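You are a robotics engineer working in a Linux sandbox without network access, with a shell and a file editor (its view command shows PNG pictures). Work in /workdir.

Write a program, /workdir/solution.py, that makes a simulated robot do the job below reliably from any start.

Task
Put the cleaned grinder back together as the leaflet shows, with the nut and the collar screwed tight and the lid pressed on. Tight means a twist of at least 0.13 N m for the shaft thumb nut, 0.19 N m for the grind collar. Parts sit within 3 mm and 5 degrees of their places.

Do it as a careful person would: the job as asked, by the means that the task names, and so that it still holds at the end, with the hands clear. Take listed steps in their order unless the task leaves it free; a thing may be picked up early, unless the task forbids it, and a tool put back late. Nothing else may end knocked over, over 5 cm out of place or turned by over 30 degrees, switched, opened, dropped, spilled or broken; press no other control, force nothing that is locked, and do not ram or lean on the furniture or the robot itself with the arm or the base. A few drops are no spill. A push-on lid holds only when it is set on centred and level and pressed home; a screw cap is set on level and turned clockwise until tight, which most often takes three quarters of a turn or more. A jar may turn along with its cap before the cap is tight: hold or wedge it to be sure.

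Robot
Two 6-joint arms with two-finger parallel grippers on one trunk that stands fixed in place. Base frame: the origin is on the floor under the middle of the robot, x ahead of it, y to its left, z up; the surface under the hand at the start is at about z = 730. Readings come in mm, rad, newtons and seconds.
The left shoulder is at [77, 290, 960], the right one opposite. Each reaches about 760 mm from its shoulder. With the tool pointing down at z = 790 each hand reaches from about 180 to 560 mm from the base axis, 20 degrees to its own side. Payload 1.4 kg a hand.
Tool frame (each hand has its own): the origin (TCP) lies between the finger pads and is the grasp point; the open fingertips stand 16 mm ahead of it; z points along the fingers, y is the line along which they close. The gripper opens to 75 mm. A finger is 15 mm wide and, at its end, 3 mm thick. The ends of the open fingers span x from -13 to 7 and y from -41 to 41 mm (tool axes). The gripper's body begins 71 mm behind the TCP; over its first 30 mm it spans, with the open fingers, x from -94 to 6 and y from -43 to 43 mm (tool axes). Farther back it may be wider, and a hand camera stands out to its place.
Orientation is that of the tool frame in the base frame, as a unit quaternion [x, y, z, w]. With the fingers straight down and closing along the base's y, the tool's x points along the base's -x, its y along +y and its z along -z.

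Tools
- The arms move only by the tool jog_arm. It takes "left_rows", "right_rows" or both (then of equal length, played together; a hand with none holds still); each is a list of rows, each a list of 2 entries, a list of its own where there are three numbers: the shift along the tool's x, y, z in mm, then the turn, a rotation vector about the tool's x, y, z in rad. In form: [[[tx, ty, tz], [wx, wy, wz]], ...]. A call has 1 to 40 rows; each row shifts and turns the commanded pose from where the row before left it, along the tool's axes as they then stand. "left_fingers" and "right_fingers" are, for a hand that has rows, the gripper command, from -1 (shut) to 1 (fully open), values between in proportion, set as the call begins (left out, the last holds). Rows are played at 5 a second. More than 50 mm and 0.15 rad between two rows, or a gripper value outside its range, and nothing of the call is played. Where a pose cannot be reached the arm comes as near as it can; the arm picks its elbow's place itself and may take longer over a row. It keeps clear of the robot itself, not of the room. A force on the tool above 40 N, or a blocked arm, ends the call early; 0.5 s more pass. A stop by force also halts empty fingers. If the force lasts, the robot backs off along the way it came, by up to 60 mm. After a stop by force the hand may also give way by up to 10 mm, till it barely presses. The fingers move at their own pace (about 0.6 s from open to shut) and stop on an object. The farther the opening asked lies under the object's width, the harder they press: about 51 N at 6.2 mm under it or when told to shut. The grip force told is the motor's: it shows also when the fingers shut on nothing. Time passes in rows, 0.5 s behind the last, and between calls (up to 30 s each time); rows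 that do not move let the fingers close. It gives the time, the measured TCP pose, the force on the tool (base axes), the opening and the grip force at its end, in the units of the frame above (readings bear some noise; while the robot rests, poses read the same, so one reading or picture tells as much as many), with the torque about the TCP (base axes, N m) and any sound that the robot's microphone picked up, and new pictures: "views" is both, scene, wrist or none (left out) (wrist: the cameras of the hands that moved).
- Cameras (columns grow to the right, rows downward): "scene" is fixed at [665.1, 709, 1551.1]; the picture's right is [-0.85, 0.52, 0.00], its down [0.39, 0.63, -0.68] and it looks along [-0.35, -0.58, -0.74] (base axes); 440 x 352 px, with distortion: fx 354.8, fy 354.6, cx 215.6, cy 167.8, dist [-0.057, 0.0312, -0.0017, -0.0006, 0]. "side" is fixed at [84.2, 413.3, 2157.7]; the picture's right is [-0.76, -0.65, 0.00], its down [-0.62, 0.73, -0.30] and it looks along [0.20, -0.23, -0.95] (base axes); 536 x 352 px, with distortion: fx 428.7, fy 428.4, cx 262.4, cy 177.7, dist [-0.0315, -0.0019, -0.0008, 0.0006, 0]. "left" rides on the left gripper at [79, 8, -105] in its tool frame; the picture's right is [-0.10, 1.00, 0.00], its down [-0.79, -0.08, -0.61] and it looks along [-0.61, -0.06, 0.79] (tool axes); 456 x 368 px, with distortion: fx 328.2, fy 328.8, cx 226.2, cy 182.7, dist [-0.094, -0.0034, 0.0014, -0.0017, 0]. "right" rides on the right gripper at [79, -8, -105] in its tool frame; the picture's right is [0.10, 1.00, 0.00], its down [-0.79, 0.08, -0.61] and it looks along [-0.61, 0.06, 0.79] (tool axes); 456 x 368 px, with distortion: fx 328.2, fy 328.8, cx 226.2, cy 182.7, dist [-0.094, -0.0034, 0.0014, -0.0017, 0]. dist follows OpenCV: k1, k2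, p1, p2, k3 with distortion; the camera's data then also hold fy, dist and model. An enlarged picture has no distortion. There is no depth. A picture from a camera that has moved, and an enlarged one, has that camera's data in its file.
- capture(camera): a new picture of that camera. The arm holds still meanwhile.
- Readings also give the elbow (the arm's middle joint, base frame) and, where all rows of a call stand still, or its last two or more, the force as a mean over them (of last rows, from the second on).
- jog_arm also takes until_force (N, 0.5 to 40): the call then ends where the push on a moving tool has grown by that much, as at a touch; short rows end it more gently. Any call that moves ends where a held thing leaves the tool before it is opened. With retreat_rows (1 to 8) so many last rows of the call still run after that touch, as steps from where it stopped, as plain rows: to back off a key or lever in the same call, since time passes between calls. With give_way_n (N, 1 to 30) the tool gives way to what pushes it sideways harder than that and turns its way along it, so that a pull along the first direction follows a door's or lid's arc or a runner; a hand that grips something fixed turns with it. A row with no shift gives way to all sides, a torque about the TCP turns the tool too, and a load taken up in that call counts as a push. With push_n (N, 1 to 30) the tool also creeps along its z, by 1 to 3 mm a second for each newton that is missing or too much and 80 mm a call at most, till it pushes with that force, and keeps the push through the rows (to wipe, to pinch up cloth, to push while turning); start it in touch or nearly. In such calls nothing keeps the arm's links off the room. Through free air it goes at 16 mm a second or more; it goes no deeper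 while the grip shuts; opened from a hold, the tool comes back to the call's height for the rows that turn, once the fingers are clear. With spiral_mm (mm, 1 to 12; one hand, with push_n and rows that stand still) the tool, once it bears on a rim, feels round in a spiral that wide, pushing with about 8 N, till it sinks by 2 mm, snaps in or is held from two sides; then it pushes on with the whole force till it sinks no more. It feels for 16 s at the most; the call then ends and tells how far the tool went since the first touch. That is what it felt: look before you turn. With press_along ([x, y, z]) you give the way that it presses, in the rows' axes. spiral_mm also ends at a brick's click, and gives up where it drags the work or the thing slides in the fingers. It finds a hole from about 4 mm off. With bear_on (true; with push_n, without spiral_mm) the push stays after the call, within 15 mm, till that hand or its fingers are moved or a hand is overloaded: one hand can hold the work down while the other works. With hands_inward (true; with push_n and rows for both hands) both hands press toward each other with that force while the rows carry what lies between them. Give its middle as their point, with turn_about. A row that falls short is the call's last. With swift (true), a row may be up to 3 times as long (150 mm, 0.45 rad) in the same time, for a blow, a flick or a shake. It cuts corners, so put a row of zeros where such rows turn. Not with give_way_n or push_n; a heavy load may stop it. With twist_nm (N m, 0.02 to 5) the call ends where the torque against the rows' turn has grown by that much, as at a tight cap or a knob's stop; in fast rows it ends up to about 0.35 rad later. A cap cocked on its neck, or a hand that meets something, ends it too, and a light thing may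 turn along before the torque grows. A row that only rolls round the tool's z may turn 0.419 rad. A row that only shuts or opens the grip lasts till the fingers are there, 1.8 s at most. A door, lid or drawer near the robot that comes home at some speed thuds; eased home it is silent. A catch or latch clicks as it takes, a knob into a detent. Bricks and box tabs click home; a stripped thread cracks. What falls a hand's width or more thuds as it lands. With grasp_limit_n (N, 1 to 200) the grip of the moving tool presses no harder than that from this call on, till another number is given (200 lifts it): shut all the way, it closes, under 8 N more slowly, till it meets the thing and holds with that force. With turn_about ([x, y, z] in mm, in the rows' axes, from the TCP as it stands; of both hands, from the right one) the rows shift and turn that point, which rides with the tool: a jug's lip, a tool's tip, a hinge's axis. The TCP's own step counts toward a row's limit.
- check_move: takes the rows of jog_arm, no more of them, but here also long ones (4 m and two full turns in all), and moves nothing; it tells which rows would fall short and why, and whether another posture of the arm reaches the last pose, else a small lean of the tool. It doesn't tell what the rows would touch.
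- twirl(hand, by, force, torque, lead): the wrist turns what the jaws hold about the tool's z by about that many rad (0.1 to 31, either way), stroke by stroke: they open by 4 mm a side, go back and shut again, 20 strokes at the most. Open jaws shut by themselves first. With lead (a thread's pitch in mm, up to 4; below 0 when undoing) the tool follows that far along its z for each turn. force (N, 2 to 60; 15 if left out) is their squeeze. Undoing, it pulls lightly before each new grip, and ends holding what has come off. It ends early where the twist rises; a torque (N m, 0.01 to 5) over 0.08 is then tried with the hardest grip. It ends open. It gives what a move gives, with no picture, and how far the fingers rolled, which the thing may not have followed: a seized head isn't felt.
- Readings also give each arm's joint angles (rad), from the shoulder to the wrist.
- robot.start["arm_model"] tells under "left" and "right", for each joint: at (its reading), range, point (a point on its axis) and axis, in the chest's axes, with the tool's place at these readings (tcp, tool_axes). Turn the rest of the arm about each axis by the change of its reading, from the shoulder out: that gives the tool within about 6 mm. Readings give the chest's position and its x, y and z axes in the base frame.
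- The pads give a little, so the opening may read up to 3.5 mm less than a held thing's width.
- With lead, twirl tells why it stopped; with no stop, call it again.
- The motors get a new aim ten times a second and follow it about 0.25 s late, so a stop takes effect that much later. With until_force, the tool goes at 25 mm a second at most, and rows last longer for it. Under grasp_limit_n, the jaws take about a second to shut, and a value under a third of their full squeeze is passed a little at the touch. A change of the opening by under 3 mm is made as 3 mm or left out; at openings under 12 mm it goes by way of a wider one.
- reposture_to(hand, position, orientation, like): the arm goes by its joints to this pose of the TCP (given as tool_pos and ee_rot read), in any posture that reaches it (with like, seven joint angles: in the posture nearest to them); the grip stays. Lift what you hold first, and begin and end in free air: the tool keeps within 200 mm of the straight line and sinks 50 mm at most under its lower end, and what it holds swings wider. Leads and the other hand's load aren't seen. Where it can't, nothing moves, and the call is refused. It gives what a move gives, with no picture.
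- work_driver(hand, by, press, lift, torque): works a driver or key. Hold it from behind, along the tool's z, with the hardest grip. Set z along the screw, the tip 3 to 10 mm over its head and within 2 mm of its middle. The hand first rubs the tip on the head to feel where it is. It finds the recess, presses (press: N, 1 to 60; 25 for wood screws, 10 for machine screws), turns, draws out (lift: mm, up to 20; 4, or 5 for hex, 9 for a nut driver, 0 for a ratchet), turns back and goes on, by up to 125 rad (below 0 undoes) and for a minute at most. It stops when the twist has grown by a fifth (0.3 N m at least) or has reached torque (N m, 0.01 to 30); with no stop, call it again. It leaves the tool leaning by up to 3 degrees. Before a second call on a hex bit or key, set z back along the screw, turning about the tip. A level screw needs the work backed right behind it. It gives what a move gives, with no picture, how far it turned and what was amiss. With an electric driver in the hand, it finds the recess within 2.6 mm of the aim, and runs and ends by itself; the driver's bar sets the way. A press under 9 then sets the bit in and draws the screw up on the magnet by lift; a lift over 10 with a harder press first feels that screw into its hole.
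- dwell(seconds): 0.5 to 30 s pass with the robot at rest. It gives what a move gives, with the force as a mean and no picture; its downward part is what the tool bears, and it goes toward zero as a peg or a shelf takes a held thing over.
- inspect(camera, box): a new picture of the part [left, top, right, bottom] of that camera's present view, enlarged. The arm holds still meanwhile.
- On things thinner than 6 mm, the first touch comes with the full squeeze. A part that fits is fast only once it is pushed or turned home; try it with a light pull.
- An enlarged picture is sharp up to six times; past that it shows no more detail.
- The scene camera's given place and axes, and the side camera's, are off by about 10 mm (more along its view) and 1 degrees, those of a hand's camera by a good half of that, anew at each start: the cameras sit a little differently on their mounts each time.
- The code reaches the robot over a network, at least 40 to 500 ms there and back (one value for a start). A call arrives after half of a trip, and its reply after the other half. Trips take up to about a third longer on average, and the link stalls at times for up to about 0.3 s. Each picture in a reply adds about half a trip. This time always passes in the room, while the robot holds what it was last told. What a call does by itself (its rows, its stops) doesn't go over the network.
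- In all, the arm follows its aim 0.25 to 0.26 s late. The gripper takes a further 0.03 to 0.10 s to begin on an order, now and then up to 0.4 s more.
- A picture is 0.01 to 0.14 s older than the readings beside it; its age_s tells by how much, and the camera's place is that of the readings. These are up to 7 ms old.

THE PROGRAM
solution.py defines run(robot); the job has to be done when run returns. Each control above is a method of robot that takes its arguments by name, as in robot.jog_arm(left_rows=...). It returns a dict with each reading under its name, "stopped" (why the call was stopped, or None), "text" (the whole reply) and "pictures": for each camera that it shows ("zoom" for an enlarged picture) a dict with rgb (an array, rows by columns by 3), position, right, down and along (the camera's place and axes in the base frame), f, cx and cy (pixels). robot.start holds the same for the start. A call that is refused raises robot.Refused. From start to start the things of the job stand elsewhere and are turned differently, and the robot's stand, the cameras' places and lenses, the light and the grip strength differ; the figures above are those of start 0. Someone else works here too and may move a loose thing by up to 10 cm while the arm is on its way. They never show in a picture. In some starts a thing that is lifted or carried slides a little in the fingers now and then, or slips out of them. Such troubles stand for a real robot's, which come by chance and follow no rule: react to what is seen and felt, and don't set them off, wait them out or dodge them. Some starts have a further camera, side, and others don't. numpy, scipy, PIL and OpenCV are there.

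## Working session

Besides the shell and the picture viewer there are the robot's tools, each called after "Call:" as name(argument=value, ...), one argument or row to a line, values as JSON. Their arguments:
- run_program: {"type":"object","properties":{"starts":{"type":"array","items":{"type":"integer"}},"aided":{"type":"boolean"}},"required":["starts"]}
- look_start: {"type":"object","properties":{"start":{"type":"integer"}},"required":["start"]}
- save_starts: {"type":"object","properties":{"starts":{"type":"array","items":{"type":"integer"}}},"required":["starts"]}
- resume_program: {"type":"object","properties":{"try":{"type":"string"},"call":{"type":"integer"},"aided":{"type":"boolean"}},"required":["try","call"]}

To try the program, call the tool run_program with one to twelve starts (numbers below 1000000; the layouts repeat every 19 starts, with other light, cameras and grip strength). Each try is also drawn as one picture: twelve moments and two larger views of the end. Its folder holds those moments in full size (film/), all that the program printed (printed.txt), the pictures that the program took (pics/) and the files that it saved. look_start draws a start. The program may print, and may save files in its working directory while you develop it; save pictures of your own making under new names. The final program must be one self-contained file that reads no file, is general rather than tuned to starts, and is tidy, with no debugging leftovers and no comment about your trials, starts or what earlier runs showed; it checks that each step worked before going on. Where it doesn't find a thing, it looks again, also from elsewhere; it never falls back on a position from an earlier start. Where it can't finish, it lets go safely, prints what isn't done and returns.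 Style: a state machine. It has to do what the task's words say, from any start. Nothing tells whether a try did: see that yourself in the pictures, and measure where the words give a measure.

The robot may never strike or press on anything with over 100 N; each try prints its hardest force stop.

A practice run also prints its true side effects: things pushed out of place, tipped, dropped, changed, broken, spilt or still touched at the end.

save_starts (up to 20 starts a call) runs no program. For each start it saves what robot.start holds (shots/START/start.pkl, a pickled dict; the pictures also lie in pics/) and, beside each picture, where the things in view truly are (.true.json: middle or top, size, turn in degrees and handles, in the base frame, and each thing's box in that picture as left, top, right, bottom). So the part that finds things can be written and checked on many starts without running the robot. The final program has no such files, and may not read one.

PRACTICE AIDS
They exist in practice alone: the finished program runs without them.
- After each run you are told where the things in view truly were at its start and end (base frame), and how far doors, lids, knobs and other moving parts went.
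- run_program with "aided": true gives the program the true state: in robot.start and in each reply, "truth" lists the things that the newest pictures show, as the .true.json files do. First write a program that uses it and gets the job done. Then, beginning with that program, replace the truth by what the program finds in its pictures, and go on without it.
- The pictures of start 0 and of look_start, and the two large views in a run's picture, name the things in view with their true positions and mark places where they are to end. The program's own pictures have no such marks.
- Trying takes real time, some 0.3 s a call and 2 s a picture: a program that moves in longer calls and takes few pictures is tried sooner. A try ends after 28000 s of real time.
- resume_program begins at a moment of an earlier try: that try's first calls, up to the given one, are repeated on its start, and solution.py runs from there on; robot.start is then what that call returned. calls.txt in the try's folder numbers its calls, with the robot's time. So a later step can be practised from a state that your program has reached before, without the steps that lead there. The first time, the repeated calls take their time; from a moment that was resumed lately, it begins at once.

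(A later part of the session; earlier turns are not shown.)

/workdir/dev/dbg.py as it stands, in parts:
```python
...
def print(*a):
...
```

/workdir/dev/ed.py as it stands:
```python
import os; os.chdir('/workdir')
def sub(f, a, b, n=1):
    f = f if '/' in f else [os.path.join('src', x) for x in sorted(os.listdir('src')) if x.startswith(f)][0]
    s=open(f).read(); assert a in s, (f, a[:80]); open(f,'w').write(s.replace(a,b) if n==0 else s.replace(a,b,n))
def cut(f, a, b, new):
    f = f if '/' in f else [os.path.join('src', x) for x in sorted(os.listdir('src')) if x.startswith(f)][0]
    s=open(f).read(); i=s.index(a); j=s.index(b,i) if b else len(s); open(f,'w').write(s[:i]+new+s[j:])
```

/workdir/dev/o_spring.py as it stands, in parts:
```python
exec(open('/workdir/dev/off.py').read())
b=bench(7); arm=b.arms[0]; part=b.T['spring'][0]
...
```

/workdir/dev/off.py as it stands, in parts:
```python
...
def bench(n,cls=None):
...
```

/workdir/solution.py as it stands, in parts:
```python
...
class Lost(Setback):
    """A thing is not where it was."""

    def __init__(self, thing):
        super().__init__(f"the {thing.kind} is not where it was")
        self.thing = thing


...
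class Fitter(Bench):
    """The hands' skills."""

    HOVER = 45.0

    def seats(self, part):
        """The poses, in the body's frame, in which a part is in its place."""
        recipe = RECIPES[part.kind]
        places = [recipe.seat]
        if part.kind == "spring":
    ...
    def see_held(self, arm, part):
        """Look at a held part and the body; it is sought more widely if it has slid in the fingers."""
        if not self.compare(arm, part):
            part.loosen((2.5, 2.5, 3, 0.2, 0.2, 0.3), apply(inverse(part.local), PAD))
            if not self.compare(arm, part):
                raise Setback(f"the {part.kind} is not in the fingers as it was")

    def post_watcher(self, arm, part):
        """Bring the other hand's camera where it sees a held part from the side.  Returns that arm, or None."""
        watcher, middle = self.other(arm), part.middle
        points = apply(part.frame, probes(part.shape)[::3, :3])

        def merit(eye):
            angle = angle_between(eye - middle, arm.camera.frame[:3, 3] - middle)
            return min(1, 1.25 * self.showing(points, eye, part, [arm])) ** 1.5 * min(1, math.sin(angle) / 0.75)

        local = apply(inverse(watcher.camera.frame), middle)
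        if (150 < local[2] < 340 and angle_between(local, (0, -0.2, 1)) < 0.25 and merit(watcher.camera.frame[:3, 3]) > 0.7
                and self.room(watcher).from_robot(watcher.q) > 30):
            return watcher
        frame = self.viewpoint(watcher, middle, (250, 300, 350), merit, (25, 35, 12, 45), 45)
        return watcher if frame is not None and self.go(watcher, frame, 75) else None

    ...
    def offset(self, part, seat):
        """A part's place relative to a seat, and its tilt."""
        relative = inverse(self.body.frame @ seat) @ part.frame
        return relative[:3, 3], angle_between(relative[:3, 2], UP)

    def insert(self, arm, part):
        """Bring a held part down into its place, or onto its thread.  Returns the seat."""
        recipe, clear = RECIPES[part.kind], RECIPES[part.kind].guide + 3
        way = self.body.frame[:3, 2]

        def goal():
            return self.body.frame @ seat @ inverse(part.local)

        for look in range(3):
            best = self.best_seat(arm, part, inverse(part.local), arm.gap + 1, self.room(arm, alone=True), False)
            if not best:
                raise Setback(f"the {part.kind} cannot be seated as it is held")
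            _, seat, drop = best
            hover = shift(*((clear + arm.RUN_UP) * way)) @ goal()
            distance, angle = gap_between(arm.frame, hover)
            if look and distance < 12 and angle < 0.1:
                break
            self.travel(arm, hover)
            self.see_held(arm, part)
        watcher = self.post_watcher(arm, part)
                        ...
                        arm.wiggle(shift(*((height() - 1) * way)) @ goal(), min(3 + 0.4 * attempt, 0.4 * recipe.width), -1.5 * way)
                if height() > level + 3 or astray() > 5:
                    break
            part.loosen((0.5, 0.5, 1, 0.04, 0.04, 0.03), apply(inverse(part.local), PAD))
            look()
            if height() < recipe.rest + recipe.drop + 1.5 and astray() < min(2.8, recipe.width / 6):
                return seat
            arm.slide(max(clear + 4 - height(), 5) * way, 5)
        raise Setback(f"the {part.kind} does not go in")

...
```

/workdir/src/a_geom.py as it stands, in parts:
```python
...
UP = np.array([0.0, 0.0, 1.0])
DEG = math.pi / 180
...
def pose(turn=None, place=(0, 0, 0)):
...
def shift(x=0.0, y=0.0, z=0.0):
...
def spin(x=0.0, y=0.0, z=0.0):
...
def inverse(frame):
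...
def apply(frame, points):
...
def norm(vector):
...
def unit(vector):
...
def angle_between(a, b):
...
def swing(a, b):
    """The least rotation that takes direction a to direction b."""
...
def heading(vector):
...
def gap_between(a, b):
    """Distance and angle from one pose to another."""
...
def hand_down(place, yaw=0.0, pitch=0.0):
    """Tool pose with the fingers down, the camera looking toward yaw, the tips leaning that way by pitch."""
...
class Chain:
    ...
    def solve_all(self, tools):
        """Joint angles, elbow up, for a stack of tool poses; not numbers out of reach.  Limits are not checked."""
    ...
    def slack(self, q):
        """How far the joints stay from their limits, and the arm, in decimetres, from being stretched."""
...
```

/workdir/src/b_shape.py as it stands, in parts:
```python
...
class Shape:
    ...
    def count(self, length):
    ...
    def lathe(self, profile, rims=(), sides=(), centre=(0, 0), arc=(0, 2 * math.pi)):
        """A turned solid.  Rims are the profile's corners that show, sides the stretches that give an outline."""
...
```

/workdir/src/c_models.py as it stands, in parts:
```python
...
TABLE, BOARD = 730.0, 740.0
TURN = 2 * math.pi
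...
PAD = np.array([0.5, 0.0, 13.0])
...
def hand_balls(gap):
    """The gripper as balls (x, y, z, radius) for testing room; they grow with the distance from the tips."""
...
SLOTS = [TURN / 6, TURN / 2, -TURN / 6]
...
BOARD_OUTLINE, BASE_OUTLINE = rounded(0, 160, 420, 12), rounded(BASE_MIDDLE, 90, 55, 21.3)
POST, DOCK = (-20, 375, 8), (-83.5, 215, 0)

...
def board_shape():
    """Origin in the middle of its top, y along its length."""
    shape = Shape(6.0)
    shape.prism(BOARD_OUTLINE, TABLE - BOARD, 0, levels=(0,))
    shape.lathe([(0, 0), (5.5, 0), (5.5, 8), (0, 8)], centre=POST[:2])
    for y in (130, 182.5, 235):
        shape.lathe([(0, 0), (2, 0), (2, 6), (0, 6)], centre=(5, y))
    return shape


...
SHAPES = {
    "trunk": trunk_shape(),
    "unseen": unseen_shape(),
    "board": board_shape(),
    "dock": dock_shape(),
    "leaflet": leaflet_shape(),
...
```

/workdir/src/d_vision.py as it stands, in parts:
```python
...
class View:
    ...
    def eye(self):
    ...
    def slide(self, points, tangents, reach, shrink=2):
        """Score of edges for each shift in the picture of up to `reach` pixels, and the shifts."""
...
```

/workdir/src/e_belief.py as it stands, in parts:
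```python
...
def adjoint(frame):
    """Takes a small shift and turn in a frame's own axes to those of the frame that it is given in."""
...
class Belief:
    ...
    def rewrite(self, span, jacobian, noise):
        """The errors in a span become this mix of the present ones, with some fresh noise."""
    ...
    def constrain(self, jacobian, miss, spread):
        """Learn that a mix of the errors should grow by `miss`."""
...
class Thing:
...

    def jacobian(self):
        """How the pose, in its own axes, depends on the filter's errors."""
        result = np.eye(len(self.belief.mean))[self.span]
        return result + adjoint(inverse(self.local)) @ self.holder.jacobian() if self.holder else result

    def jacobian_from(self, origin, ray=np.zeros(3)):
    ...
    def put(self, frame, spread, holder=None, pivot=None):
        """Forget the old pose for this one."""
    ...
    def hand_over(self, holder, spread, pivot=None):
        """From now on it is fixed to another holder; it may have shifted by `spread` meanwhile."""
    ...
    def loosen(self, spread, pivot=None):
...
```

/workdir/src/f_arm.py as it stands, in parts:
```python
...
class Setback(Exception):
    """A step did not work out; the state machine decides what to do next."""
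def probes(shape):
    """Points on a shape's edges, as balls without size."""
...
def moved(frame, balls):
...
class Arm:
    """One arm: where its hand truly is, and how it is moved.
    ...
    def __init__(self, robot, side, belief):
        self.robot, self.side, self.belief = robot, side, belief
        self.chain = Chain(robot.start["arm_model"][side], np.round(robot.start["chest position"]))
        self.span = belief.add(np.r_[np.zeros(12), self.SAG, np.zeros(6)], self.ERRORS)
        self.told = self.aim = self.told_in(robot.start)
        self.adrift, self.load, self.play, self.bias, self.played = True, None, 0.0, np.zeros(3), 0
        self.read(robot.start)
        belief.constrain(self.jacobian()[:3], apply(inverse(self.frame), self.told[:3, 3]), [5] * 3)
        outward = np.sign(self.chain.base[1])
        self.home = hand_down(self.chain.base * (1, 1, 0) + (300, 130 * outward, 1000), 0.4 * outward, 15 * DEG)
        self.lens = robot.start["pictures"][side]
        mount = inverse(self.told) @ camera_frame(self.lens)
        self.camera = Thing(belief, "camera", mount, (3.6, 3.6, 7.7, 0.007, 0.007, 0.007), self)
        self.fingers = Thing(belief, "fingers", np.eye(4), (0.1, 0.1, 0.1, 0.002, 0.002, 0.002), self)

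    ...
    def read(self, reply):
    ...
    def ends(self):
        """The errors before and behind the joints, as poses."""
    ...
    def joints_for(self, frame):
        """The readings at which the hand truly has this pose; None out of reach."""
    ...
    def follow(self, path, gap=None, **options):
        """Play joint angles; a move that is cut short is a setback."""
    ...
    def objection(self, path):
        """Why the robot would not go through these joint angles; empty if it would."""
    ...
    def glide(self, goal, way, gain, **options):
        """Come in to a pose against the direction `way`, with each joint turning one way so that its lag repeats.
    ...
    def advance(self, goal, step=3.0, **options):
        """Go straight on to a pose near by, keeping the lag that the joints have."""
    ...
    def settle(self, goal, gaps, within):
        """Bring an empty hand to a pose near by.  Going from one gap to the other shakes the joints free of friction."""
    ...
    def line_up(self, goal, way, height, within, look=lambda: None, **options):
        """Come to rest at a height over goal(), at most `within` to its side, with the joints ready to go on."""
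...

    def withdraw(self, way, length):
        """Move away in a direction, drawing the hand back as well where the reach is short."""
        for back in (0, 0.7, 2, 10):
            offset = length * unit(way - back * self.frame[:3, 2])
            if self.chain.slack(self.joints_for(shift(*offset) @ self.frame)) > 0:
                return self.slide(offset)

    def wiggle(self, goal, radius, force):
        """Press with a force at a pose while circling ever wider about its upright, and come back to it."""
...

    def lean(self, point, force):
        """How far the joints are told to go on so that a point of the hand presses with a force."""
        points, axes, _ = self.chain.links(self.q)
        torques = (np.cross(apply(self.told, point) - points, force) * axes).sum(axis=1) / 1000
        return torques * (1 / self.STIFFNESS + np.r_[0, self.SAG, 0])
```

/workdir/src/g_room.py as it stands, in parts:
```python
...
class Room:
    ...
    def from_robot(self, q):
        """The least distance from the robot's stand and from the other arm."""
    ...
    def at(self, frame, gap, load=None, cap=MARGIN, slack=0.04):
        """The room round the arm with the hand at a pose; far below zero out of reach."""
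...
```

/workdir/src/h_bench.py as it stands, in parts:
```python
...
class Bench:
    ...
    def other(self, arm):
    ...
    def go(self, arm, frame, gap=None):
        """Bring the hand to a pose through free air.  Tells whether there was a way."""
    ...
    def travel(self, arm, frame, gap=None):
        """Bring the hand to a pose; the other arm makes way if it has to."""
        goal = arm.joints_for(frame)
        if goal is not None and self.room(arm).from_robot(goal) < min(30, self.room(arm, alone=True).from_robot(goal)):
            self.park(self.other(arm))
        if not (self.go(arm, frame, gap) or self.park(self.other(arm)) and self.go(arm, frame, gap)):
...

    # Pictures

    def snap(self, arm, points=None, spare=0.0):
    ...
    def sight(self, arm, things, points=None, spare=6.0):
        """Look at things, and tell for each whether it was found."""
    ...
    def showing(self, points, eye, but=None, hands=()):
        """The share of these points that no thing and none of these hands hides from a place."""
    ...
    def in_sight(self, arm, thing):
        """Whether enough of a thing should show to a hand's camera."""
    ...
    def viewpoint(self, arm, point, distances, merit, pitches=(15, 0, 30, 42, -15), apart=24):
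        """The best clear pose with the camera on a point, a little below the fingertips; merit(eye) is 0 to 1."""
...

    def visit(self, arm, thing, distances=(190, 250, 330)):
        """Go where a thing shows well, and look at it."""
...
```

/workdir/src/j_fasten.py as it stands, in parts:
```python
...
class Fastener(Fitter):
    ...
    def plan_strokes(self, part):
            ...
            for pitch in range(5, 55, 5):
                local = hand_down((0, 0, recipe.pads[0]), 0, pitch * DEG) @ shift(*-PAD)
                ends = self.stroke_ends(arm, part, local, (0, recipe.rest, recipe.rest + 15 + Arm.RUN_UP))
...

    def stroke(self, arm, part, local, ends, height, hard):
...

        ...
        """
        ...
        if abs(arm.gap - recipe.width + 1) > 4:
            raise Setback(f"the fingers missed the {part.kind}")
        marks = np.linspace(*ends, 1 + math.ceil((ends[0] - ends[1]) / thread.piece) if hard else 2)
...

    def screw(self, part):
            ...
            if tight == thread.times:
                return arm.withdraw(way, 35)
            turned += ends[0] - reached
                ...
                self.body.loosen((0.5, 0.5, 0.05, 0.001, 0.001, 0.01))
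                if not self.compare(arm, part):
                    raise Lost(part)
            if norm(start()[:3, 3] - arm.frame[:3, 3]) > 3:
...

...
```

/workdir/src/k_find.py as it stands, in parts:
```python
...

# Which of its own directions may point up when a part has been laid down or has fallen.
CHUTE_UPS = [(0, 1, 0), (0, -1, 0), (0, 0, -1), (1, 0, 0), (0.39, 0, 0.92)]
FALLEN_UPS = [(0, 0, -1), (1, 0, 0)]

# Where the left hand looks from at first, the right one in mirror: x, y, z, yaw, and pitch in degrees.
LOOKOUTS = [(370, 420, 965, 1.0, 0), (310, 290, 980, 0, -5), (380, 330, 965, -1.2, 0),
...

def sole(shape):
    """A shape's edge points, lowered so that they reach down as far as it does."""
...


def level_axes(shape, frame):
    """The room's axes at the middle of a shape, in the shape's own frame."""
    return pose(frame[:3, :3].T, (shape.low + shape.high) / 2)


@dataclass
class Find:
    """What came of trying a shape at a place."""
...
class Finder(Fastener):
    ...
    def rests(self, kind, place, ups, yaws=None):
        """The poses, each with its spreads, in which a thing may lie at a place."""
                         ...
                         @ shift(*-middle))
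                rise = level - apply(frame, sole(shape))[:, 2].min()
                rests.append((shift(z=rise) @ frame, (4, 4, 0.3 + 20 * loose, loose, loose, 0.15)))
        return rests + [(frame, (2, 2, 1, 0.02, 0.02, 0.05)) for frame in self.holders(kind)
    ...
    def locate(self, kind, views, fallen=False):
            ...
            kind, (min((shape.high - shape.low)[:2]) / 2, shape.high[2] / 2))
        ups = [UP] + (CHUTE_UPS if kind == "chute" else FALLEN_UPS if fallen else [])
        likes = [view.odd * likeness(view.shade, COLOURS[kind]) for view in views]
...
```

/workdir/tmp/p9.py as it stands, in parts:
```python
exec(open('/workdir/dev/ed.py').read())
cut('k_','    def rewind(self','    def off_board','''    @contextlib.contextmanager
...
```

```bash
cd /workdir; cat > src/i_plan.py <<'EOF'


# ---------------------------------------------------------------- how parts are held, and where they go

def across(width, *heights, cost=0.0, nose=0.0):
    """Grips across a round part: cost, the frame between the pads, width, and how far ahead on the pads it lies."""
    return [(cost + 0.5 * k, shift(z=height), width, nose) for k, height in enumerate(heights)]


def by_wall(radius, width, *heights, cost=0.0):
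    return [(cost + 0.5 * k, shift(y=side * radius, z=height), width, 0) for k, height in enumerate(heights) for side in (1, -1)]


CHUTE_GRIPS = ([(0.5 * k, shift(-14, 0, z) @ spin(z=turn), 21.5, 0) for k, z in enumerate((33, 36)) for turn in (0, math.pi)] +
               [(1.0, shift(-22, 0, 32.85) @ spin(x=turn), 13.7, 0) for turn in (TURN / 4, -TURN / 4)] +
               [(1.0, shift(z=z) @ spin(z=k * TURN / 24), 22, 0) for z in (6, 14, 32) for k in range(24)])
CHUTE_UPS = [(0.39, 0, 0.92), (1, 0, 0), (0, 1, 0), (0, -1, 0), (0, 0, -1)]


@dataclass
class Recipe:
    """Where a part belongs, in the grinder body's frame, and how it gets there.

    It is guided over the last `guide` millimetres and may be let go `drop` above the place where it comes to rest,
    which is `rest` over its seat if it has a thread.  It fits in so many `turns`, and may lie tilted by `lies` degrees.
    """

    seat: tuple
    guide: float
    grips: list
    drop: float = 1.0
    rest: float = 0.0
    force: float = 200
    turns: int = 24
    lies: tuple = (90, 180)
    pitch: float = 15 * DEG
    room: float = 0.7

    @property
    def width(self):
        return self.grips[0][2]


# In the leaflet's order.
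RECIPES = {
    "cup": Recipe((89.9, 0, 24), 3, across(53, 48, 52) + by_wall(25.4, 4, 52, cost=1) + across(53, 29, 8, cost=2), force=25),
    "chute": Recipe((84.7, 0, 89.7), 14, CHUTE_GRIPS, turns=1),
    "sweeper": Recipe((0, 0, 130), 44, across(17.2, 9.6, 10.4, 11.2) + across(39.6, 1.2, cost=3), 15, lies=(180,)),
    "cone": Recipe((0, 0, 142), 32, across(30, 6, 8, 10, 3), 10, lies=(106, 180)),
    "spacer": Recipe((0, 0, 159), 15, across(16, 2.5, 4, 5), 6, lies=(90,)),
    "nut": Recipe((0, 0, 163), 11, across(18, 6, 8), rest=7.2, lies=(90,)),
    "spring": Recipe((35, 0, 130), 9.2, across(9, 13.5, nose=3) + across(9, 13.5, cost=0.5) + across(9, 10, 7, cost=2),
                     5.6, force=20, lies=(90,), pitch=35 * DEG, room=1.2),
    "carrier": Recipe((0, 0, 136.1), 13.9, across(58, 20, 21.5) + across(58, 12, 4, cost=2), 4, turns=3),
    "ring": Recipe((0, 0, 143.1), 17.1, across(47, 17.5, 19) + across(47, 11, 4, cost=2), 7),
    "collar": Recipe((0, 0, 142.2), 7.8, across(57, 36, 40) + by_wall(42.25, 4.5, 5, cost=2), rest=4.4),
    "guard": Recipe((0, 0, 168.4), 18.8, across(12.4, 22, 26) + across(43, 5, cost=2), 8, lies=(129, 90)),
    "hopper": Recipe((0, 0, 179.2), 8, across(57, 26, 30) + across(57, 14, cost=2) + across(44, 3.5, cost=2)),
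    "bellows": Recipe((0, 0, 209.2), 6, by_wall(25.25, 6.5, 33, 31) + by_wall(23.75, 4, 3, cost=2), force=20),
    "lid": Recipe((0, 0, 240.2), 7, across(57, 12.5, 14) + across(44, 3.5, cost=2), rest=0),
}


def ups_of(kind):
    """Which of its own directions may point up when a part lies on a level top; the most upright first."""
    return CHUTE_UPS if kind == "chute" else [(math.sin(a * DEG), 0, math.cos(a * DEG)) for a in (0, *RECIPES[kind].lies)]


def sole(shape):
    """A shape's edge points, lowered so that they reach down as far as it does."""
    return shape.points - UP * (shape.points[:, 2].min() - shape.low[2])


def lowered(shape, frame, level):
    """The pose, raised or lowered, in which a shape touches a level."""
    return shift(z=level - apply(frame, sole(shape))[:, 2].min()) @ frame


def way_out(frame):
    """The direction nearest to straight up in which open fingers leave what is between them."""
    return unit(UP - frame[2, 1] * frame[:3, 1])


class Holds:
    """All the ways to hold a kind of part.  Those that differ only by a turn that is all the same are one family."""

    def __init__(self, kind):
        self.shape, recipe = SHAPES[kind], RECIPES[kind]
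        yaws, pitches = range(1 if kind == "chute" else 24), np.arange(-180, 180, 5) * DEG
        rows = [(cost, spin(z=k * TURN / 24) @ grip, width, spin(y=math.pi - pitch) @ shift(*-PAD) @ shift(x=-nose),
                 (k - k % (24 // recipe.turns)) * len(pitches))
                for cost, grip, width, nose in recipe.grips for k in yaws for pitch in pitches]
        self.costs, self.grips, self.widths, hands, back = map(np.array, zip(*rows))
        self.locals, self.families = self.grips @ hands, np.arange(len(rows)) - back

    @functools.lru_cache(None)
    def closes(self, i):
        """Whether the pads are the first of the hand to meet the part."""
        balls = moved(self.locals[i], hand_balls(round(self.widths[i] + 1)))
        return (self.shape.distance(balls[:, :3], 40) - balls[:, 3]).min() > -1.4


holds_of = functools.lru_cache(None)(Holds)


@dataclass
class Grasp:
    """A way to take a part: the frame between the pads and the hand's pose, both in the part's frame."""

    arm: Arm
    grip: np.ndarray
    local: np.ndarray
    width: float
    opening: float
    cost: float


class Planner(Bench):
    """Choosing grasps with what comes after them in mind.

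    A destination is a function of an arm, its pose in the part's frame and the part's width there.
    It gives the cost of getting the part there and how to do so, or None.
    """

    HOVER = 45.0
    DETOUR = 15.0

    def seats(self, part):
        """The poses, in the body's frame, in which a part is in its place."""
        recipe = RECIPES[part.kind]
        places = [recipe.seat]
        if part.kind == "spring":
            places = [apply(spin(z=slot), recipe.seat) for slot in SLOTS]
            others = [thing.local[:3, 3] for thing in self.things if thing.holder is self.body and thing is not part]
            places = [place for place in places if all(norm(place - other) > 10 for other in others)]
        first = SLOTS[0] if part.kind == "carrier" else 0
        return np.array([shift(*place) @ spin(z=first + k * TURN / recipe.turns)
                         for place in places for k in range(recipe.turns)])

    def to_seat(self, part, strict=True):
        """The destination of a part in its place: it gives cost, seat and height of letting go."""
        recipe, seats, body = RECIPES[part.kind], self.seats(part), self.body.frame
        rooms = {arm: self.room(arm, [part], alone=True) for arm in self.arms}
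        drops = recipe.rest + np.linspace(0, recipe.drop, 4)
        rises = np.array([shift(z=height) for height in np.r_[drops, drops[-1] + 4, drops[-1] + 9, recipe.guide + 4]])
        top = shift(z=recipe.guide + 5 + Arm.RUN_UP)

        def destination(arm, local, width):
            costs = arm.strain(body @ seats @ top @ local, recipe.pitch, 0.07 if strict else 0.025)
            order = np.argsort(costs)[:np.isfinite(costs).sum()]
            if not len(order):
                return None
            spaces = rooms[arm].spaces(body @ seats[order, None] @ rises @ local, hand_balls(round(width + 5)), 4)
            spaces = np.minimum.accumulate(spaces.reshape(len(order), -1)[:, ::-1], axis=1)[:, :-5:-1]
            totals = (costs[order, None] + 0.15 * (4 - spaces) + 1.5 * np.maximum(0, recipe.room + 1 - spaces)
                      + 0.05 * (drops - drops[0]))
            totals[spaces < recipe.room - (0 if strict else 1.5)] = np.inf
            for i in np.argsort(totals.min(axis=1)):
                k, seat = totals[i].argmin(), seats[order[i]]
                if totals[i, k] < np.inf and min(rooms[arm].at(body @ seat @ rise @ local, width + 5, cap=4, slack=0.02)
                                                 for rise in (rises[k], top)) > min(spaces[i, k], 3) - 0.1:
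                    return totals[i, k], seat, drops[k]
            return None

        return destination

    def free_spots(self, part):
        """Some free places on the board, each with a cost."""
        places = apply(self.board.frame, np.mgrid[-115:116:23, -375:376:25, :1].reshape(3, -1).T)
        free = [thing.shape.distance(apply(inverse(thing.frame), places + 6 * UP), 150)
                for thing in self.things if thing not in (part, self.board)]
        free = np.min(free + [cdist(places, apply(self.board.frame, [POST, *PEGS])).min(axis=1)], axis=0)
        free -= (part.shape.high - part.shape.low).max() / 2
        costs = np.where(free > 15, np.maximum(0, 70 - free) / 30 + np.linalg.norm(places[:, :2] - (400, 0), axis=1) / 400, np.inf)
        spots = []
        while len(spots) < 10 and costs.min() < np.inf:
            spots.append((costs.min(), places[costs.argmin()]))
            costs[np.linalg.norm(places - spots[-1][1], axis=1) < 85] = np.inf
        return spots

    def to_board(self, part):
        """The destination of a part that is set down for a better grasp: it gives cost and pose.

        If none leads to its seat from there, the most upright pose is taken.
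        """
        shape, is_round, seated = part.shape, part.kind != "chute", self.families(part, self.to_seat(part))
        ups = ups_of(part.kind)
        ups = ups + [(-x, y, z) for x, y, z in ups if is_round and x > 0.1]
        bases = [lowered(shape, pose(swing(up, UP)) @ shift(*-(shape.low + shape.high) / 2), 0) for up in ups]
        rows = [(cost + 0.7 * (1 - base[2, 2]), shift(*place) @ spin(z=k * TURN / 24) @ base, k * (base[2, 2] > 0.99))
                for cost, place in self.free_spots(part) for base in bases for k in range(24)]
        if not rows:
            return lambda *_: None
        costs, frames, back = map(np.array, zip(*rows))
        rooms = {arm: self.room(arm, [part], alone=True) for arm in self.arms}

        @functools.lru_cache(None)
        def further(i):
            grasp = self.plan_grasp(part, frames[i], self.arms, seated)
            return grasp.cost if grasp else self.DETOUR + 4 * (1 - frames[i, 2, 2]) + 2 * abs(frames[i, 2, 1])

        def destination(arm, local, width):
            roll = spin(z=is_round * (TURN / 4 - heading(local[:3, 1])))
            goals, balls, best = frames @ roll @ local, hand_balls(round(width + 8)), None
            totals = costs + arm.strain(goals, RECIPES[part.kind].pitch)
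            totals[(goals[:, 2, :3] @ balls[:, :3].T + goals[:, 2, 3:] - balls[:, 3]).min(axis=1) < BOARD + 0.3] = np.inf
            for i in np.argsort(totals)[:np.isfinite(totals).sum()]:
                if best and totals[i] + 2 > best[0]:
                    break
                total = totals[i] + further(i - back[i])
                if (not best or total < best[0]) and min(rooms[arm].at(shift(z=z) @ goals[i], width + 8) for z in (6, 45)) > 5:
                    best = total, frames[i] @ roll
            return best

        return destination

    def families(self, part, destination):
        """A function that tells, and remembers, the cost of a destination for an arm and a family of holds."""
        holds = holds_of(part.kind)

        @functools.lru_cache(None)
        def onward(arm, i):
            way = holds.closes(i) and destination(arm, holds.locals[i], holds.widths[i])
            return way[0] if way else np.inf

        return onward

    def permitted(self, room, goal):
        """Near its stand the robot itself is asked whether the hand may come down to a pose."""
        path = room.arm.line(goal, way_out(goal), (self.HOVER, 20, -2))
        return min(map(room.from_robot, path)) > 22 or "robot's body" not in room.arm.objection(path)

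    def plan_grasp(self, part, frame, arms, onward):
        """The best way for one of these arms to take a part that has this pose; None if there is none."""
        holds, best = holds_of(part.kind), None
        rooms = [self.room(arm, [part], [(part.shape, frame)], True) for arm in arms]
        costs = holds.costs + np.array([arm.strain(frame @ holds.locals, RECIPES[part.kind].pitch) for arm in arms])
        for k, i in zip(*np.unravel_index(np.argsort(costs, None)[:np.isfinite(costs).sum()], costs.shape)):
            if best and costs[k, i] > best.cost - 0.7:
                break
            cost = costs[k, i] + onward(arms[k], holds.families[i])
            if cost >= (best.cost if best else np.inf):
                continue
            goal = frame @ holds.locals[i]
            way = [shift(*(height * way_out(goal))) @ goal for height in (0, 8, 18, 30, self.HOVER + 5)]
            for extra, spare in ((0, 14), (0.5, 8)):
                opening = min(75, holds.widths[i] + spare)
                space = rooms[k].spaces(way, hand_balls(round(opening)), 4).min()
                total = cost + extra + 0.25 * (4 - space)
                if (space > 0.5 and (not best or total < best.cost)
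                        and min(rooms[k].at(end, opening, slack=0.03) for end in way[::4]) > 0.5 and self.permitted(rooms[k], goal)):
                    best = Grasp(arms[k], holds.grips[i], holds.locals[i], holds.widths[i], opening, total)
                if space > 1.5 or space < -6:
                    break
        return best
EOF
cat > src/i_skills.py <<'EOF'


# ---------------------------------------------------------------- taking, seating and setting down parts

class Lost(Setback):
    """A thing is not where it was."""

    def __init__(self, thing):
        super().__init__(f"the {thing.kind} is not where it was")
        self.thing = thing


def level_axes(shape, frame):
    """The room's axes at the middle of a shape, in the shape's own frame."""
    return pose(frame[:3, :3].T, (shape.low + shape.high) / 2)


class Fitter(Planner):
    """The hands' skills."""

    MARKS = ("collar", "hopper", "bellows")

    def look_for(self, arm, part):
        """Make sure of a part that a hand is about to take, if its camera can see it."""
        if self.in_sight(arm, part) and self.sight(arm, [part])[0] is False:
            raise Lost(part)

    def take(self, part, grasp, onward):
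        """Pick a part up, planning the grasp anew as it is seen better.  Returns the arm that holds it."""
        for look in range(3):
            arm, goal = grasp.arm, part.frame @ grasp.local
            hover = shift(*(self.HOVER * way_out(goal))) @ goal
            distance, angle = gap_between(arm.frame, hover)
            if look and distance < 12 and angle < 0.1:
                break
            self.travel(arm, hover, grasp.opening)
            self.look_for(arm, part)
            grasp = self.plan_grasp(part, part.frame, [arm], onward) if look < 2 else grasp
            if not grasp:
                raise Setback(f"the {part.kind} cannot be taken as planned")
        goal = part.frame @ grasp.local
        way, rise = way_out(goal), 30
        clear = (apply(part.frame, part.shape.points) @ way).max() - apply(goal, PAD) @ way + 11
        arm.settle(shift(*(min(clear, self.HOVER) * way)) @ goal, (max(grasp.opening - 10, 0), grasp.opening), 1.6)
        if grasp.width < 25:
            self.look_for(arm, part)
        arm.settle(part.frame @ grasp.local, (grasp.opening, grasp.width + 5), 1.0 + 0.02 * grasp.width)
        arm.grip(0, RECIPES[part.kind].force)
        if abs(arm.gap - grasp.width + 1) > min(4, 0.6 * grasp.width):
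            raise Setback(f"the fingers missed the {part.kind}")
        if part.holder is self.body:
            way, rise = self.body.frame[:3, 2], RECIPES[part.kind].guide + 8
        self.hold(arm, part, grasp)
        arm.slide(rise * way)
        return arm

    def hold(self, arm, part, grasp):
        """The fingers have shut on a part: it has come to their middle and lies along the pads."""
        arm.load, arm.width = part, arm.gap
        centre, line = grasp.grip[:3, 3], grasp.grip[:3, 2]
        unsure = angle_between(part.frame[:3, 2], UP) > 0.1 or grasp.width < 8
        part.hand_over(arm, (0.4, 0.4, 0.3, 0.03, 0.03, 0.06) * np.array(3 if unsure else 1), centre)
        closing = np.r_[part.local[1, :3], 0, 0, 0]
        self.belief.rewrite(part.span, np.eye(len(self.belief.mean))[part.span], 9 * np.outer(closing, closing))
        lines = [line, grasp.grip[:3, 0]] if centre[0] and part.kind == "chute" else [line]
        jacobian = [closing[:3] @ adjoint(shift(*-centre))[:3], *(np.r_[0, 0, 0, np.cross(line, closing[:3])] for line in lines)]
        miss = np.r_[-apply(part.local, centre)[1], -np.dot(lines, closing[:3])]
        self.belief.constrain(jacobian @ part.jacobian_from(arm), miss, [0.2 + 0.6 * unsure] + [0.02] * len(lines))

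    def see_held(self, arm, look):
        """Look at a held part; it is sought more widely if it has slid in the fingers."""
        part = arm.load
        for spread in ((2.5, 2.5, 3, 0.2, 0.2, 0.3), (4, 4, 5, 0.3, 0.3, 0.3), None):
            if look() is not False:
                return
            if spread:
                part.loosen(spread, apply(inverse(part.local), PAD))
        raise Setback(f"the {part.kind} is not in the fingers as it was")

    def post_watcher(self, arm, part):
        """Bring the other hand's camera where it sees a held part from the side.  Returns that arm, or None."""
        watcher, middle = self.other(arm), part.middle
        points = apply(part.frame, probes(part.shape)[::3, :3])

        def merit(eye):
            angle = angle_between(eye - middle, arm.camera.frame[:3, 3] - middle)
            return min(1, 1.25 * self.showing(points, eye, part, [arm])) ** 1.5 * min(1, math.sin(angle) / 0.75)

        local = apply(inverse(watcher.camera.frame), middle)
        if (150 < local[2] < 340 and angle_between(local, (0, -0.2, 1)) < 0.25 and merit(watcher.camera.frame[:3, 3]) > 0.7
                and self.room(watcher).from_robot(watcher.q) > 30):
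            return watcher
        frame = self.viewpoint(watcher, middle, (250, 300, 350), merit, (25, 35, 12, 45), 45)
        return watcher if frame is not None and self.go(watcher, frame, 75) else None

    def compare(self, arm, part):
        """Look at a part and the grinder in one picture.  Returns the part's fit, False or None."""
        marks = [thing for thing in self.things if thing.holder is self.body and thing is not part and thing.kind in self.MARKS]
        things = [self.body, *sorted(marks, key=lambda thing: thing.local[2, 3])[-2:], part]
        seat = RECIPES[part.kind].seat
        seat = apply(self.body.frame, seat if part.kind in ("cup", "chute") else (0, 0, seat[2] - 8 if marks else 135))
        around = seat + 42 * np.array([(1, 0, 0), (-1, 0, 0), (0, 1, 0), (0, -1, 0), (0, 0, -0.4)])
        points = np.vstack([apply(part.frame, part.shape.points), around])
        *known, found = self.sight(arm, things, points, 3)
        if False in known and not any(known):
            slant = angle_between(self.body.frame[:3, 2], UP)
            self.body.loosen((8, 8, 0.3 + 20 * slant, 0.002 + slant / 5, 0.002 + slant / 5, 0.15), (25, 0, 0))
            if not any(self.sight(arm, things[:-1])):
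                raise Lost(self.body)
            found = self.sight(arm, things, points, 3)[-1]
        return found

    def offset(self, part, seat):
        """A part's place relative to a seat, and its tilt."""
        relative = inverse(self.body.frame @ seat) @ part.frame
        return relative[:3, 3], angle_between(relative[:3, 2], UP)

    def insert(self, arm, part):
        """Bring a held part down into its place, or onto its thread.  Returns the seat."""
        recipe, clear = RECIPES[part.kind], RECIPES[part.kind].guide + 3
        way = self.body.frame[:3, 2]

        def goal():
            return self.body.frame @ seat @ inverse(part.local)

        for look in range(3):
            best = self.to_seat(part, False)(arm, inverse(part.local), arm.gap + 1)
            if not best:
                raise Setback(f"the {part.kind} cannot be seated as it is held")
            _, seat, drop = best
            hover = shift(*((clear + arm.RUN_UP) * way)) @ goal()
            distance, angle = gap_between(arm.frame, hover)
            if look and distance < 12 and angle < 0.1:
                break
            self.travel(arm, hover)
            self.see_held(arm, lambda: self.compare(arm, part))
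        watcher = self.post_watcher(arm, part)

        def look():
            fits = [self.compare(camera, part) for camera in (arm, watcher) if camera]
            return any(fits) or (False if False in fits else None)

        def height():
            return self.offset(part, seat)[0][2]

        def astray():
            return norm(self.offset(part, seat)[0][:2])

        for attempt in range(5):
            arm.line_up(goal, way, clear, 0.8, lambda: self.see_held(arm, look))
            for level in sorted({max(recipe.guide - 3.5, drop - 1), max(recipe.guide - 8, drop - 1), drop - 1})[::-1]:
                arm.advance(shift(*(level * way)) @ goal(), 2 if level > recipe.guide - 9 else 4)
                for _ in range(2):
                    if height() > max(level + 1.2, drop + 0.8) and astray() < 5:
                        arm.wiggle(shift(*((height() - 1) * way)) @ goal(), 1.8 + 0.4 * attempt, -1.5 * way)
                if height() > level + 3 or astray() > 5:
                    break
            part.loosen((0.5, 0.5, 1, 0.04, 0.04, 0.03), apply(inverse(part.local), PAD))
            look()
            if height() < recipe.rest + recipe.drop + 1.5 and astray() < 2.8:
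                return seat
            arm.slide(max(clear + 4 - height(), 5) * way, 5)
        raise Setback(f"the {part.kind} does not go in")

    def let_go(self, arm, holder, way, rise):
        """Open the fingers and leave; the part stays with a holder, or in the room."""
        part = arm.load
        arm.follow([arm.q])
        arm.grip(max(arm.gap + 6, 13))
        arm.load = None
        part.hand_over(holder, (1, 1, 1, 0.03, 0.03, 0.05))
        self.leave(arm, way, rise)

    def set_down(self, arm, destination):
        """Lay a held part on a free place of the board."""
        part = arm.load
        for look in range(3):
            best = destination(arm, inverse(part.local), arm.gap + 1)
            if not best:
                raise Setback(f"no place to set the {part.kind} down")
            frame, before = best[1], part.local
            self.travel(arm, shift(z=8 + arm.RUN_UP) @ frame @ inverse(part.local))
            with contextlib.suppress(Setback):
                self.see_held(arm, lambda: self.sight(arm, [part])[0])
            if gap_between(before, part.local)[1] < 0.15:
                break
        goal = lowered(part.shape, frame @ inverse(before) @ part.local, BOARD) @ inverse(part.local)
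        arm.glide(shift(z=8) @ goal, UP, 0)
        arm.advance(shift(z=-1) @ goal)
        self.let_go(arm, None, UP, 35)
        frame = shift(*(part.middle - apply(frame, (part.shape.low + part.shape.high) / 2)) * (1, 1, 0)) @ frame
        loose = 0.005 if frame[2, 2] > 0.99 else 0.08
        part.put(frame, (4, 4, 0.3 + 20 * loose, loose, loose, 0.15), None, level_axes(part.shape, frame))

    def confirm(self, part, enough, afresh=False):
        """Look at a part on the grinder till enough cameras have found it.  Tells whether any has; None if none sees it."""
        fits = []
        for moving, arm in itertools.product((afresh, True), self.arms):
            if sum(map(bool, fits)) >= (1 if moving and not afresh else enough):
                break
            if self.face(arm, part) if moving else self.in_sight(arm, part):
                fits.append(self.compare(arm, part))
                if fits[-1] is False and fits.count(False) == 2 and not any(fits):
                    part.loosen((3, 3, 8, 0.2, 0.2, 0.2), level_axes(part.shape, np.eye(4)))
        return any(fits) or (False if False in fits else None)

    def misfit(self, part):
        """How far a part on the grinder is from its place, as a share of what is allowed."""
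        recipe = RECIPES[part.kind]
        seat = min(self.seats(part), key=lambda seat: np.dot(gap_between(seat, part.local), (1, 20)))
        place, tilt = self.offset(part, seat)
        turn = gap_between(seat, part.local)[1] if recipe.turns < 24 else tilt
        leeway = 5 * DEG + 1.2 / (part.shape.high - part.shape.low).max()
        return max(norm(place[:2]) / 2.8, -place[2] / 3, (place[2] - recipe.rest) / 2.5, turn / leeway)
EOF
cat > /tmp/e2.py <<'EOF'
exec(open('/workdir/dev/ed.py').read())
sub('c_', 'POST, DOCK = (-20, 375, 8), (-83.5, 215, 0)', 'POST, DOCK, PEGS = (-20, 375, 8), (-83.5, 215, 0), [(5, y, 0) for y in (130, 182.5, 235)]')
sub('c_', '''    for y in (130, 182.5, 235):
        shape.lathe([(0, 0), (2, 0), (2, 6), (0, 6)], centre=(5, y))''', '''    for peg in PEGS:
        shape.lathe([(0, 0), (2, 0), (2, 6), (0, 6)], centre=peg[:2])''')
sub('f_', '''        self.adrift, self.load, self.play, self.bias, self.played = True, None, 0.0, np.zeros(3), 0
''', '''        self.adrift, self.play, self.bias, self.played = True, 0.0, np.zeros(3), 0
        self.load, self.width, self.errand, self.spoilt = None, 0.0, None, []
''')
sub('f_', '''    def jacobian(self):
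        points, axes, tool''', '''    def strain(self, frames, pitch, least=0.05):
        """How awkward each of a stack of poses is for a hand that should lean by `pitch`; infinite if it is impossible."""
        stand, drift = self.ends()
        q = self.chain.solve_all(inverse(stand) @ frames @ inverse(drift)) - self.belief.mean[self.span][6:12]
        slack, (back, side, along) = self.chain.slack(q), frames[:, 2, :3].T
        lean = np.arctan2(-back, -along)
        costs = (0.35 * np.abs(q[:, 5]) + 0.4 * np.abs(q[:, 4] - math.pi / 2) + 5 * np.maximum(0, 0.2 - slack)
                 + 2 * np.abs(side) + 1.15 * np.abs(lean - pitch) + 2 * np.maximum(0, np.abs(lean) - 0.6))
        for failed in self.spoilt:
            turned_by = 3 - (frames[:, :3, :3] * failed[:3, :3]).sum(axis=(1, 2))
            costs += 1.2 * np.exp(-8 * turned_by) * (np.linalg.norm(frames[:, :3, 3] - failed[:3, 3], axis=1) < 100)
        return np.where((slack > least) & (along < -0.34) & (np.abs(side) < 0.55), costs, np.inf)

    def jacobian(self):
        points, axes, tool''')
cut('f_', '    def withdraw(self, way, length):', '    def lean(self, point, force):', '''    def wiggle(self, goal, reach, force):
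        """Press with a force at a pose while circling ever wider, till the hand sinks or truly strays by `reach`."""
        lean, start, way = self.lean(PAD, force), self.frame[:3, 3], unit(force)

        def circle(radii):
            angles = heading(self.frame[:3, 3] - start) + 0.9 * np.arange(len(radii))
            self.follow([self.line(goal, (math.cos(a), math.sin(a), 0), [r])[0] + lean for a, r in zip(angles, radii)])

        for radius in (2.5, 3.7, 4.8, 6, 7):
            circle([radius] * 9)
            gone = self.frame[:3, 3] - start
            if gone @ way > 1.5 or norm(np.cross(gone, way)) > reach:
                break
        circle(np.linspace(radius, 0, 10))

''')
sub('h_', '''        goal = arm.joints_for(frame)
        if goal is not None and self.room''', '''        goal, arm.errand = arm.joints_for(frame), frame
        if goal is not None and self.room''')
sub('h_', '''    # Pictures
''', '''    def leave(self, arm, way, length):
        """Move a hand out from among things: in a direction, or drawn back as well where room or reach are short."""
        room, balls, choices = self.room(arm), hand_balls(round(arm.gap)), []
        for k, back in enumerate((0, 0.7, 2, 10)):
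            offset = length * unit(way - back * arm.frame[:3, 2])
            frames = [shift(*(share * offset)) @ arm.frame for share in np.linspace(0, 1, 12)]
            if arm.chain.slack(arm.joints_for(frames[-1])) > 0:
                spaces = room.spaces(frames, balls, 0.1)
                choices.append((max(spaces[0] - spaces.min() - 1, 0), k, offset))
        if choices:
            arm.slide(min(choices)[2])

    # Pictures
''')
cut('h_', '    def visit(self, arm, thing', None, '''    def face(self, arm, thing):
        """Bring a hand's camera where a thing shows well, from another side than now.  Tells whether it got there."""
        points, side = apply(thing.frame, probes(thing.shape)[::4, :3]), arm.camera.frame[:3, 3] - thing.middle
        frame = self.viewpoint(arm, thing.middle, (190, 250, 330), lambda eye: min(1, 1.5 * self.showing(points, eye, thing))
                               * min(1, 0.5 + 1.5 * angle_between(eye - thing.middle, side)))
        if frame is None:
            return False
        try:
            self.travel(arm, frame, 75)
        except Setback:
            return False
        return True
''')
sub('j_', 'hand_down((0, 0, recipe.pads[0]), 0, pitch * DEG) @ shift(*-PAD)', 'recipe.grips[0][1] @ spin(y=math.pi - pitch * DEG) @ shift(*-PAD)')
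sub('j_', 'return arm.withdraw(way, 35)', 'return self.leave(arm, way, 35)')
sub('j_', '''                if not self.compare(arm, part):
                    raise Lost(part)''', '''                if self.compare(arm, part) is False:
                    raise Setback(f"the {part.kind} does not follow its thread")''')
cut('k_', '# Which of its own directions may point up', '# Where the left hand looks from', '')
cut('k_', 'def sole(shape):', '@dataclass\nclass Find', '')
sub('k_', '''                rise = level - apply(frame, sole(shape))[:, 2].min()
                rests.append((shift(z=rise) @ frame, (4''', '''                rests.append((lowered(shape, frame, level), (4''')
sub('k_', '''ups = [UP] + (CHUTE_UPS if kind == "chute" else FALLEN_UPS if fallen else [])''', '''ups = [UP, *CHUTE_UPS] if kind == "chute" else ups_of(kind) if fallen else [UP]''')
EOF
python3 /tmp/e2.py; cat dev/load.py
cat > dev/o_feas.py <<'EOF'
exec(open('/workdir/dev/off.py').read())
ORDER='cup chute sweeper cone spacer nut spring spring spring carrier ring collar guard hopper bellows lid'.split()
for n in map(int,sys.argv[1].split(',')):
    b=bench(n); out=[]; t0=time.time(); b.board=b.T.get('board',[None])[0]
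    for kind in ORDER[:int(sys.argv[2])]:
        if not b.T.get(kind): out.append(kind+':?'); continue
        part=b.T[kind].pop(); t=time.time()
        g=b.plan_grasp(part,part.frame,b.arms,b.families(part,b.to_seat(part)))
        if g: out.append('%s:%s%.1f/p%.0f/%.0fs'%(kind,g.arm.side[0],g.cost,angle_between(g.local[:3,2],-UP)/DEG,time.time()-t))
        else: out.append(kind.upper())
        part.put(b.body.frame@b.seats(part)[0],[1]*6,b.body)
    print(n,' '.join(out),'%.0fs'%(time.time()-t0),flush=True)
EOF
export OMP_NUM_THREADS=1 OPENBLAS_NUM_THREADS=1; python3 dev/o_feas.py 0,8 16 & python3 dev/o_feas.py 3,6 16; wait
```

```text
import glob,pickle,sys,time
for f in sorted(glob.glob('/workdir/src/*.py')): exec(compile(open(f).read(),f,'exec'))
np.set_printoptions(precision=2,suppress=True,linewidth=200)
def getlog(n): return pickle.load(open(sorted(glob.glob('/workdir/runs/%s*'%n))[0]+'/log.pkl','rb'))
0 cup:l1.9/p25/1s CHUTE sweeper:l1.0/p20/0s cone:l1.4/p20/0s spacer:l0.8/p20/0s nut:l1.2/p20/0s spring:r1.9/p35/2s spring:r1.9/p35/1s spring:r2.2/p40/1s carrier:l0.9/p20/0s ring:l1.3/p20/0s collar:l0.3/p20/0s guard:r0.5/p25/0s hopper:r0.4/p25/0s bellows:r1.2/p35/0s lid:? 8s
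8 cup:r1.3/p35/0s CHUTE sweeper:l4.0/p35/0s cone:l2.8/p35/0s spacer:l2.3/p35/0s nut:l3.0/p35/0s spring:l1.9/p35/0s spring:l1.9/p35/0s spring:l1.9/p35/0s carrier:l1.9/p35/0s ring:l2.7/p35/0s collar:l1.8/p35/0s guard:l1.5/p40/0s hopper:l1.5/p40/0s BELLOWS lid:? 3s
3 cup:l0.4/p15/0s chute:l2.5/p0/1s sweeper:l0.8/p15/0s cone:l2.3/p0/2s spacer:l0.4/p15/0s nut:l0.9/p15/0s spring:l2.2/p35/3s spring:l2.5/p35/2s spring:l2.5/p35/1s carrier:l0.2/p15/0s ring:l0.7/p15/0s collar:r0.1/p15/0s guard:r0.3/p15/0s hopper:r0.4/p15/0s bellows:r1.2/p35/0s lid:? 11s
6 cup:r0.2/p15/0s chute:r0.5/p15/0s sweeper:r1.8/p30/0s CONE spacer:r3.0/p40/0s NUT spring:r2.0/p35/1s spring:r2.2/p35/1s spring:? carrier:r1.2/p30/0s RING collar:r0.9/p25/0s guard:r1.1/p30/0s hopper:r0.7/p30/0s bellows:r1.2/p35/0s lid:r1.2/p35/0s 4s
```

```bash
cd /workdir; cat > /tmp/t2.py <<'EOF'
exec(open('/workdir/dev/load.py').read())
for kind,gs in (('bellows',(0,2,4)),('cup',(2,)),('collar',(2,)),('sweeper',(0,3)),('chute',(0,4)),('guard',(0,2))):
    H=holds_of(kind); ny=1 if kind=='chute' else 24
    for g in gs:
        out=[]
        for p in list(range(-40,70,10))+[90,140,160,175]:
            i=g*ny*72+(p+180)//5
            balls=moved(H.locals[i],hand_balls(round(H.widths[i]+1)))
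            out.append('%d:%.1f'%(p,(H.shape.distance(balls[:,:3],40)-balls[:,3]).min()))
        print(kind,g,' '.join(out))
EOF
python3 /tmp/t2.py
```

```text
bellows 0 -40:-2.7 -30:-3.1 -20:-2.9 -10:-2.7 0:-2.3 10:-2.3 20:-1.8 30:-1.5 40:-1.4 50:-2.7 60:-3.0 90:-2.5 140:-3.6 160:-2.9 175:-3.2
bellows 2 -40:-2.7 -30:-3.1 -20:-2.9 -10:-2.7 0:-2.3 10:-2.3 20:-2.1 30:-1.8 40:-2.5 50:-3.0 60:-3.0 90:-2.5 140:-2.7 160:-2.9 175:-3.2
bellows 4 -40:-3.6 -30:-3.3 -20:-2.6 -10:-3.3 0:-2.8 10:-2.9 20:-3.6 30:-3.7 40:-3.4 50:-3.3 60:-3.8 90:-2.7 140:-2.7 160:-1.8 175:-1.5
cup 2 -40:-1.4 -30:-1.3 -20:-1.3 -10:-1.2 0:-1.2 10:-1.1 20:-1.0 30:-1.0 40:-1.1 50:-1.3 60:-1.7 90:-1.4 140:-2.3 160:-2.8 175:-2.6
collar 2 -40:-2.8 -30:-2.3 -20:-2.4 -10:-3.1 0:-2.4 10:-2.3 20:-2.2 30:-2.3 40:-2.3 50:-2.4 60:-2.8 90:-2.1 140:-2.0 160:-1.9 175:-1.8
sweeper 0 -40:-1.1 -30:-0.7 -20:-0.3 -10:-0.4 0:-0.4 10:-0.4 20:-0.8 30:-0.4 40:-0.4 50:-0.6 60:-0.6 90:-1.0 140:-1.2 160:-1.4 175:-1.4
sweeper 3 -40:0.3 -30:0.3 -20:0.3 -10:0.3 0:0.3 10:0.3 20:0.3 30:0.3 40:0.3 50:0.3 60:0.3 90:0.3 140:0.3 160:0.3 175:0.3
chute 0 -40:-0.5 -30:-0.4 -20:-0.4 -10:-0.4 0:-0.4 10:-0.4 20:-0.3 30:-0.2 40:-0.2 50:-0.2 60:-0.2 90:-0.2 140:-0.2 160:-0.2 175:-0.2
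chute 4 -40:-1.8 -30:-1.7 -20:-0.9 -10:-1.2 0:-1.8 10:-1.8 20:-0.3 30:-0.5 40:-1.7 50:-2.2 60:-2.7 90:-1.6 140:-2.8 160:-2.6 175:-2.5
guard 0 -40:-0.4 -30:-0.4 -20:-0.4 -10:-0.4 0:-0.4 10:-0.3 20:-0.3 30:-0.3 40:-0.3 50:-0.4 60:-0.4 90:-0.4 140:-2.4 160:-2.1 175:-2.4
guard 2 -40:-0.0 -30:-0.0 -20:-0.0 -10:-0.0 0:-0.0 10:-0.0 20:-0.0 30:-0.0 40:-0.0 50:-0.0 60:-0.0 90:-0.0 140:-0.0 160:-0.0 175:-0.0
```

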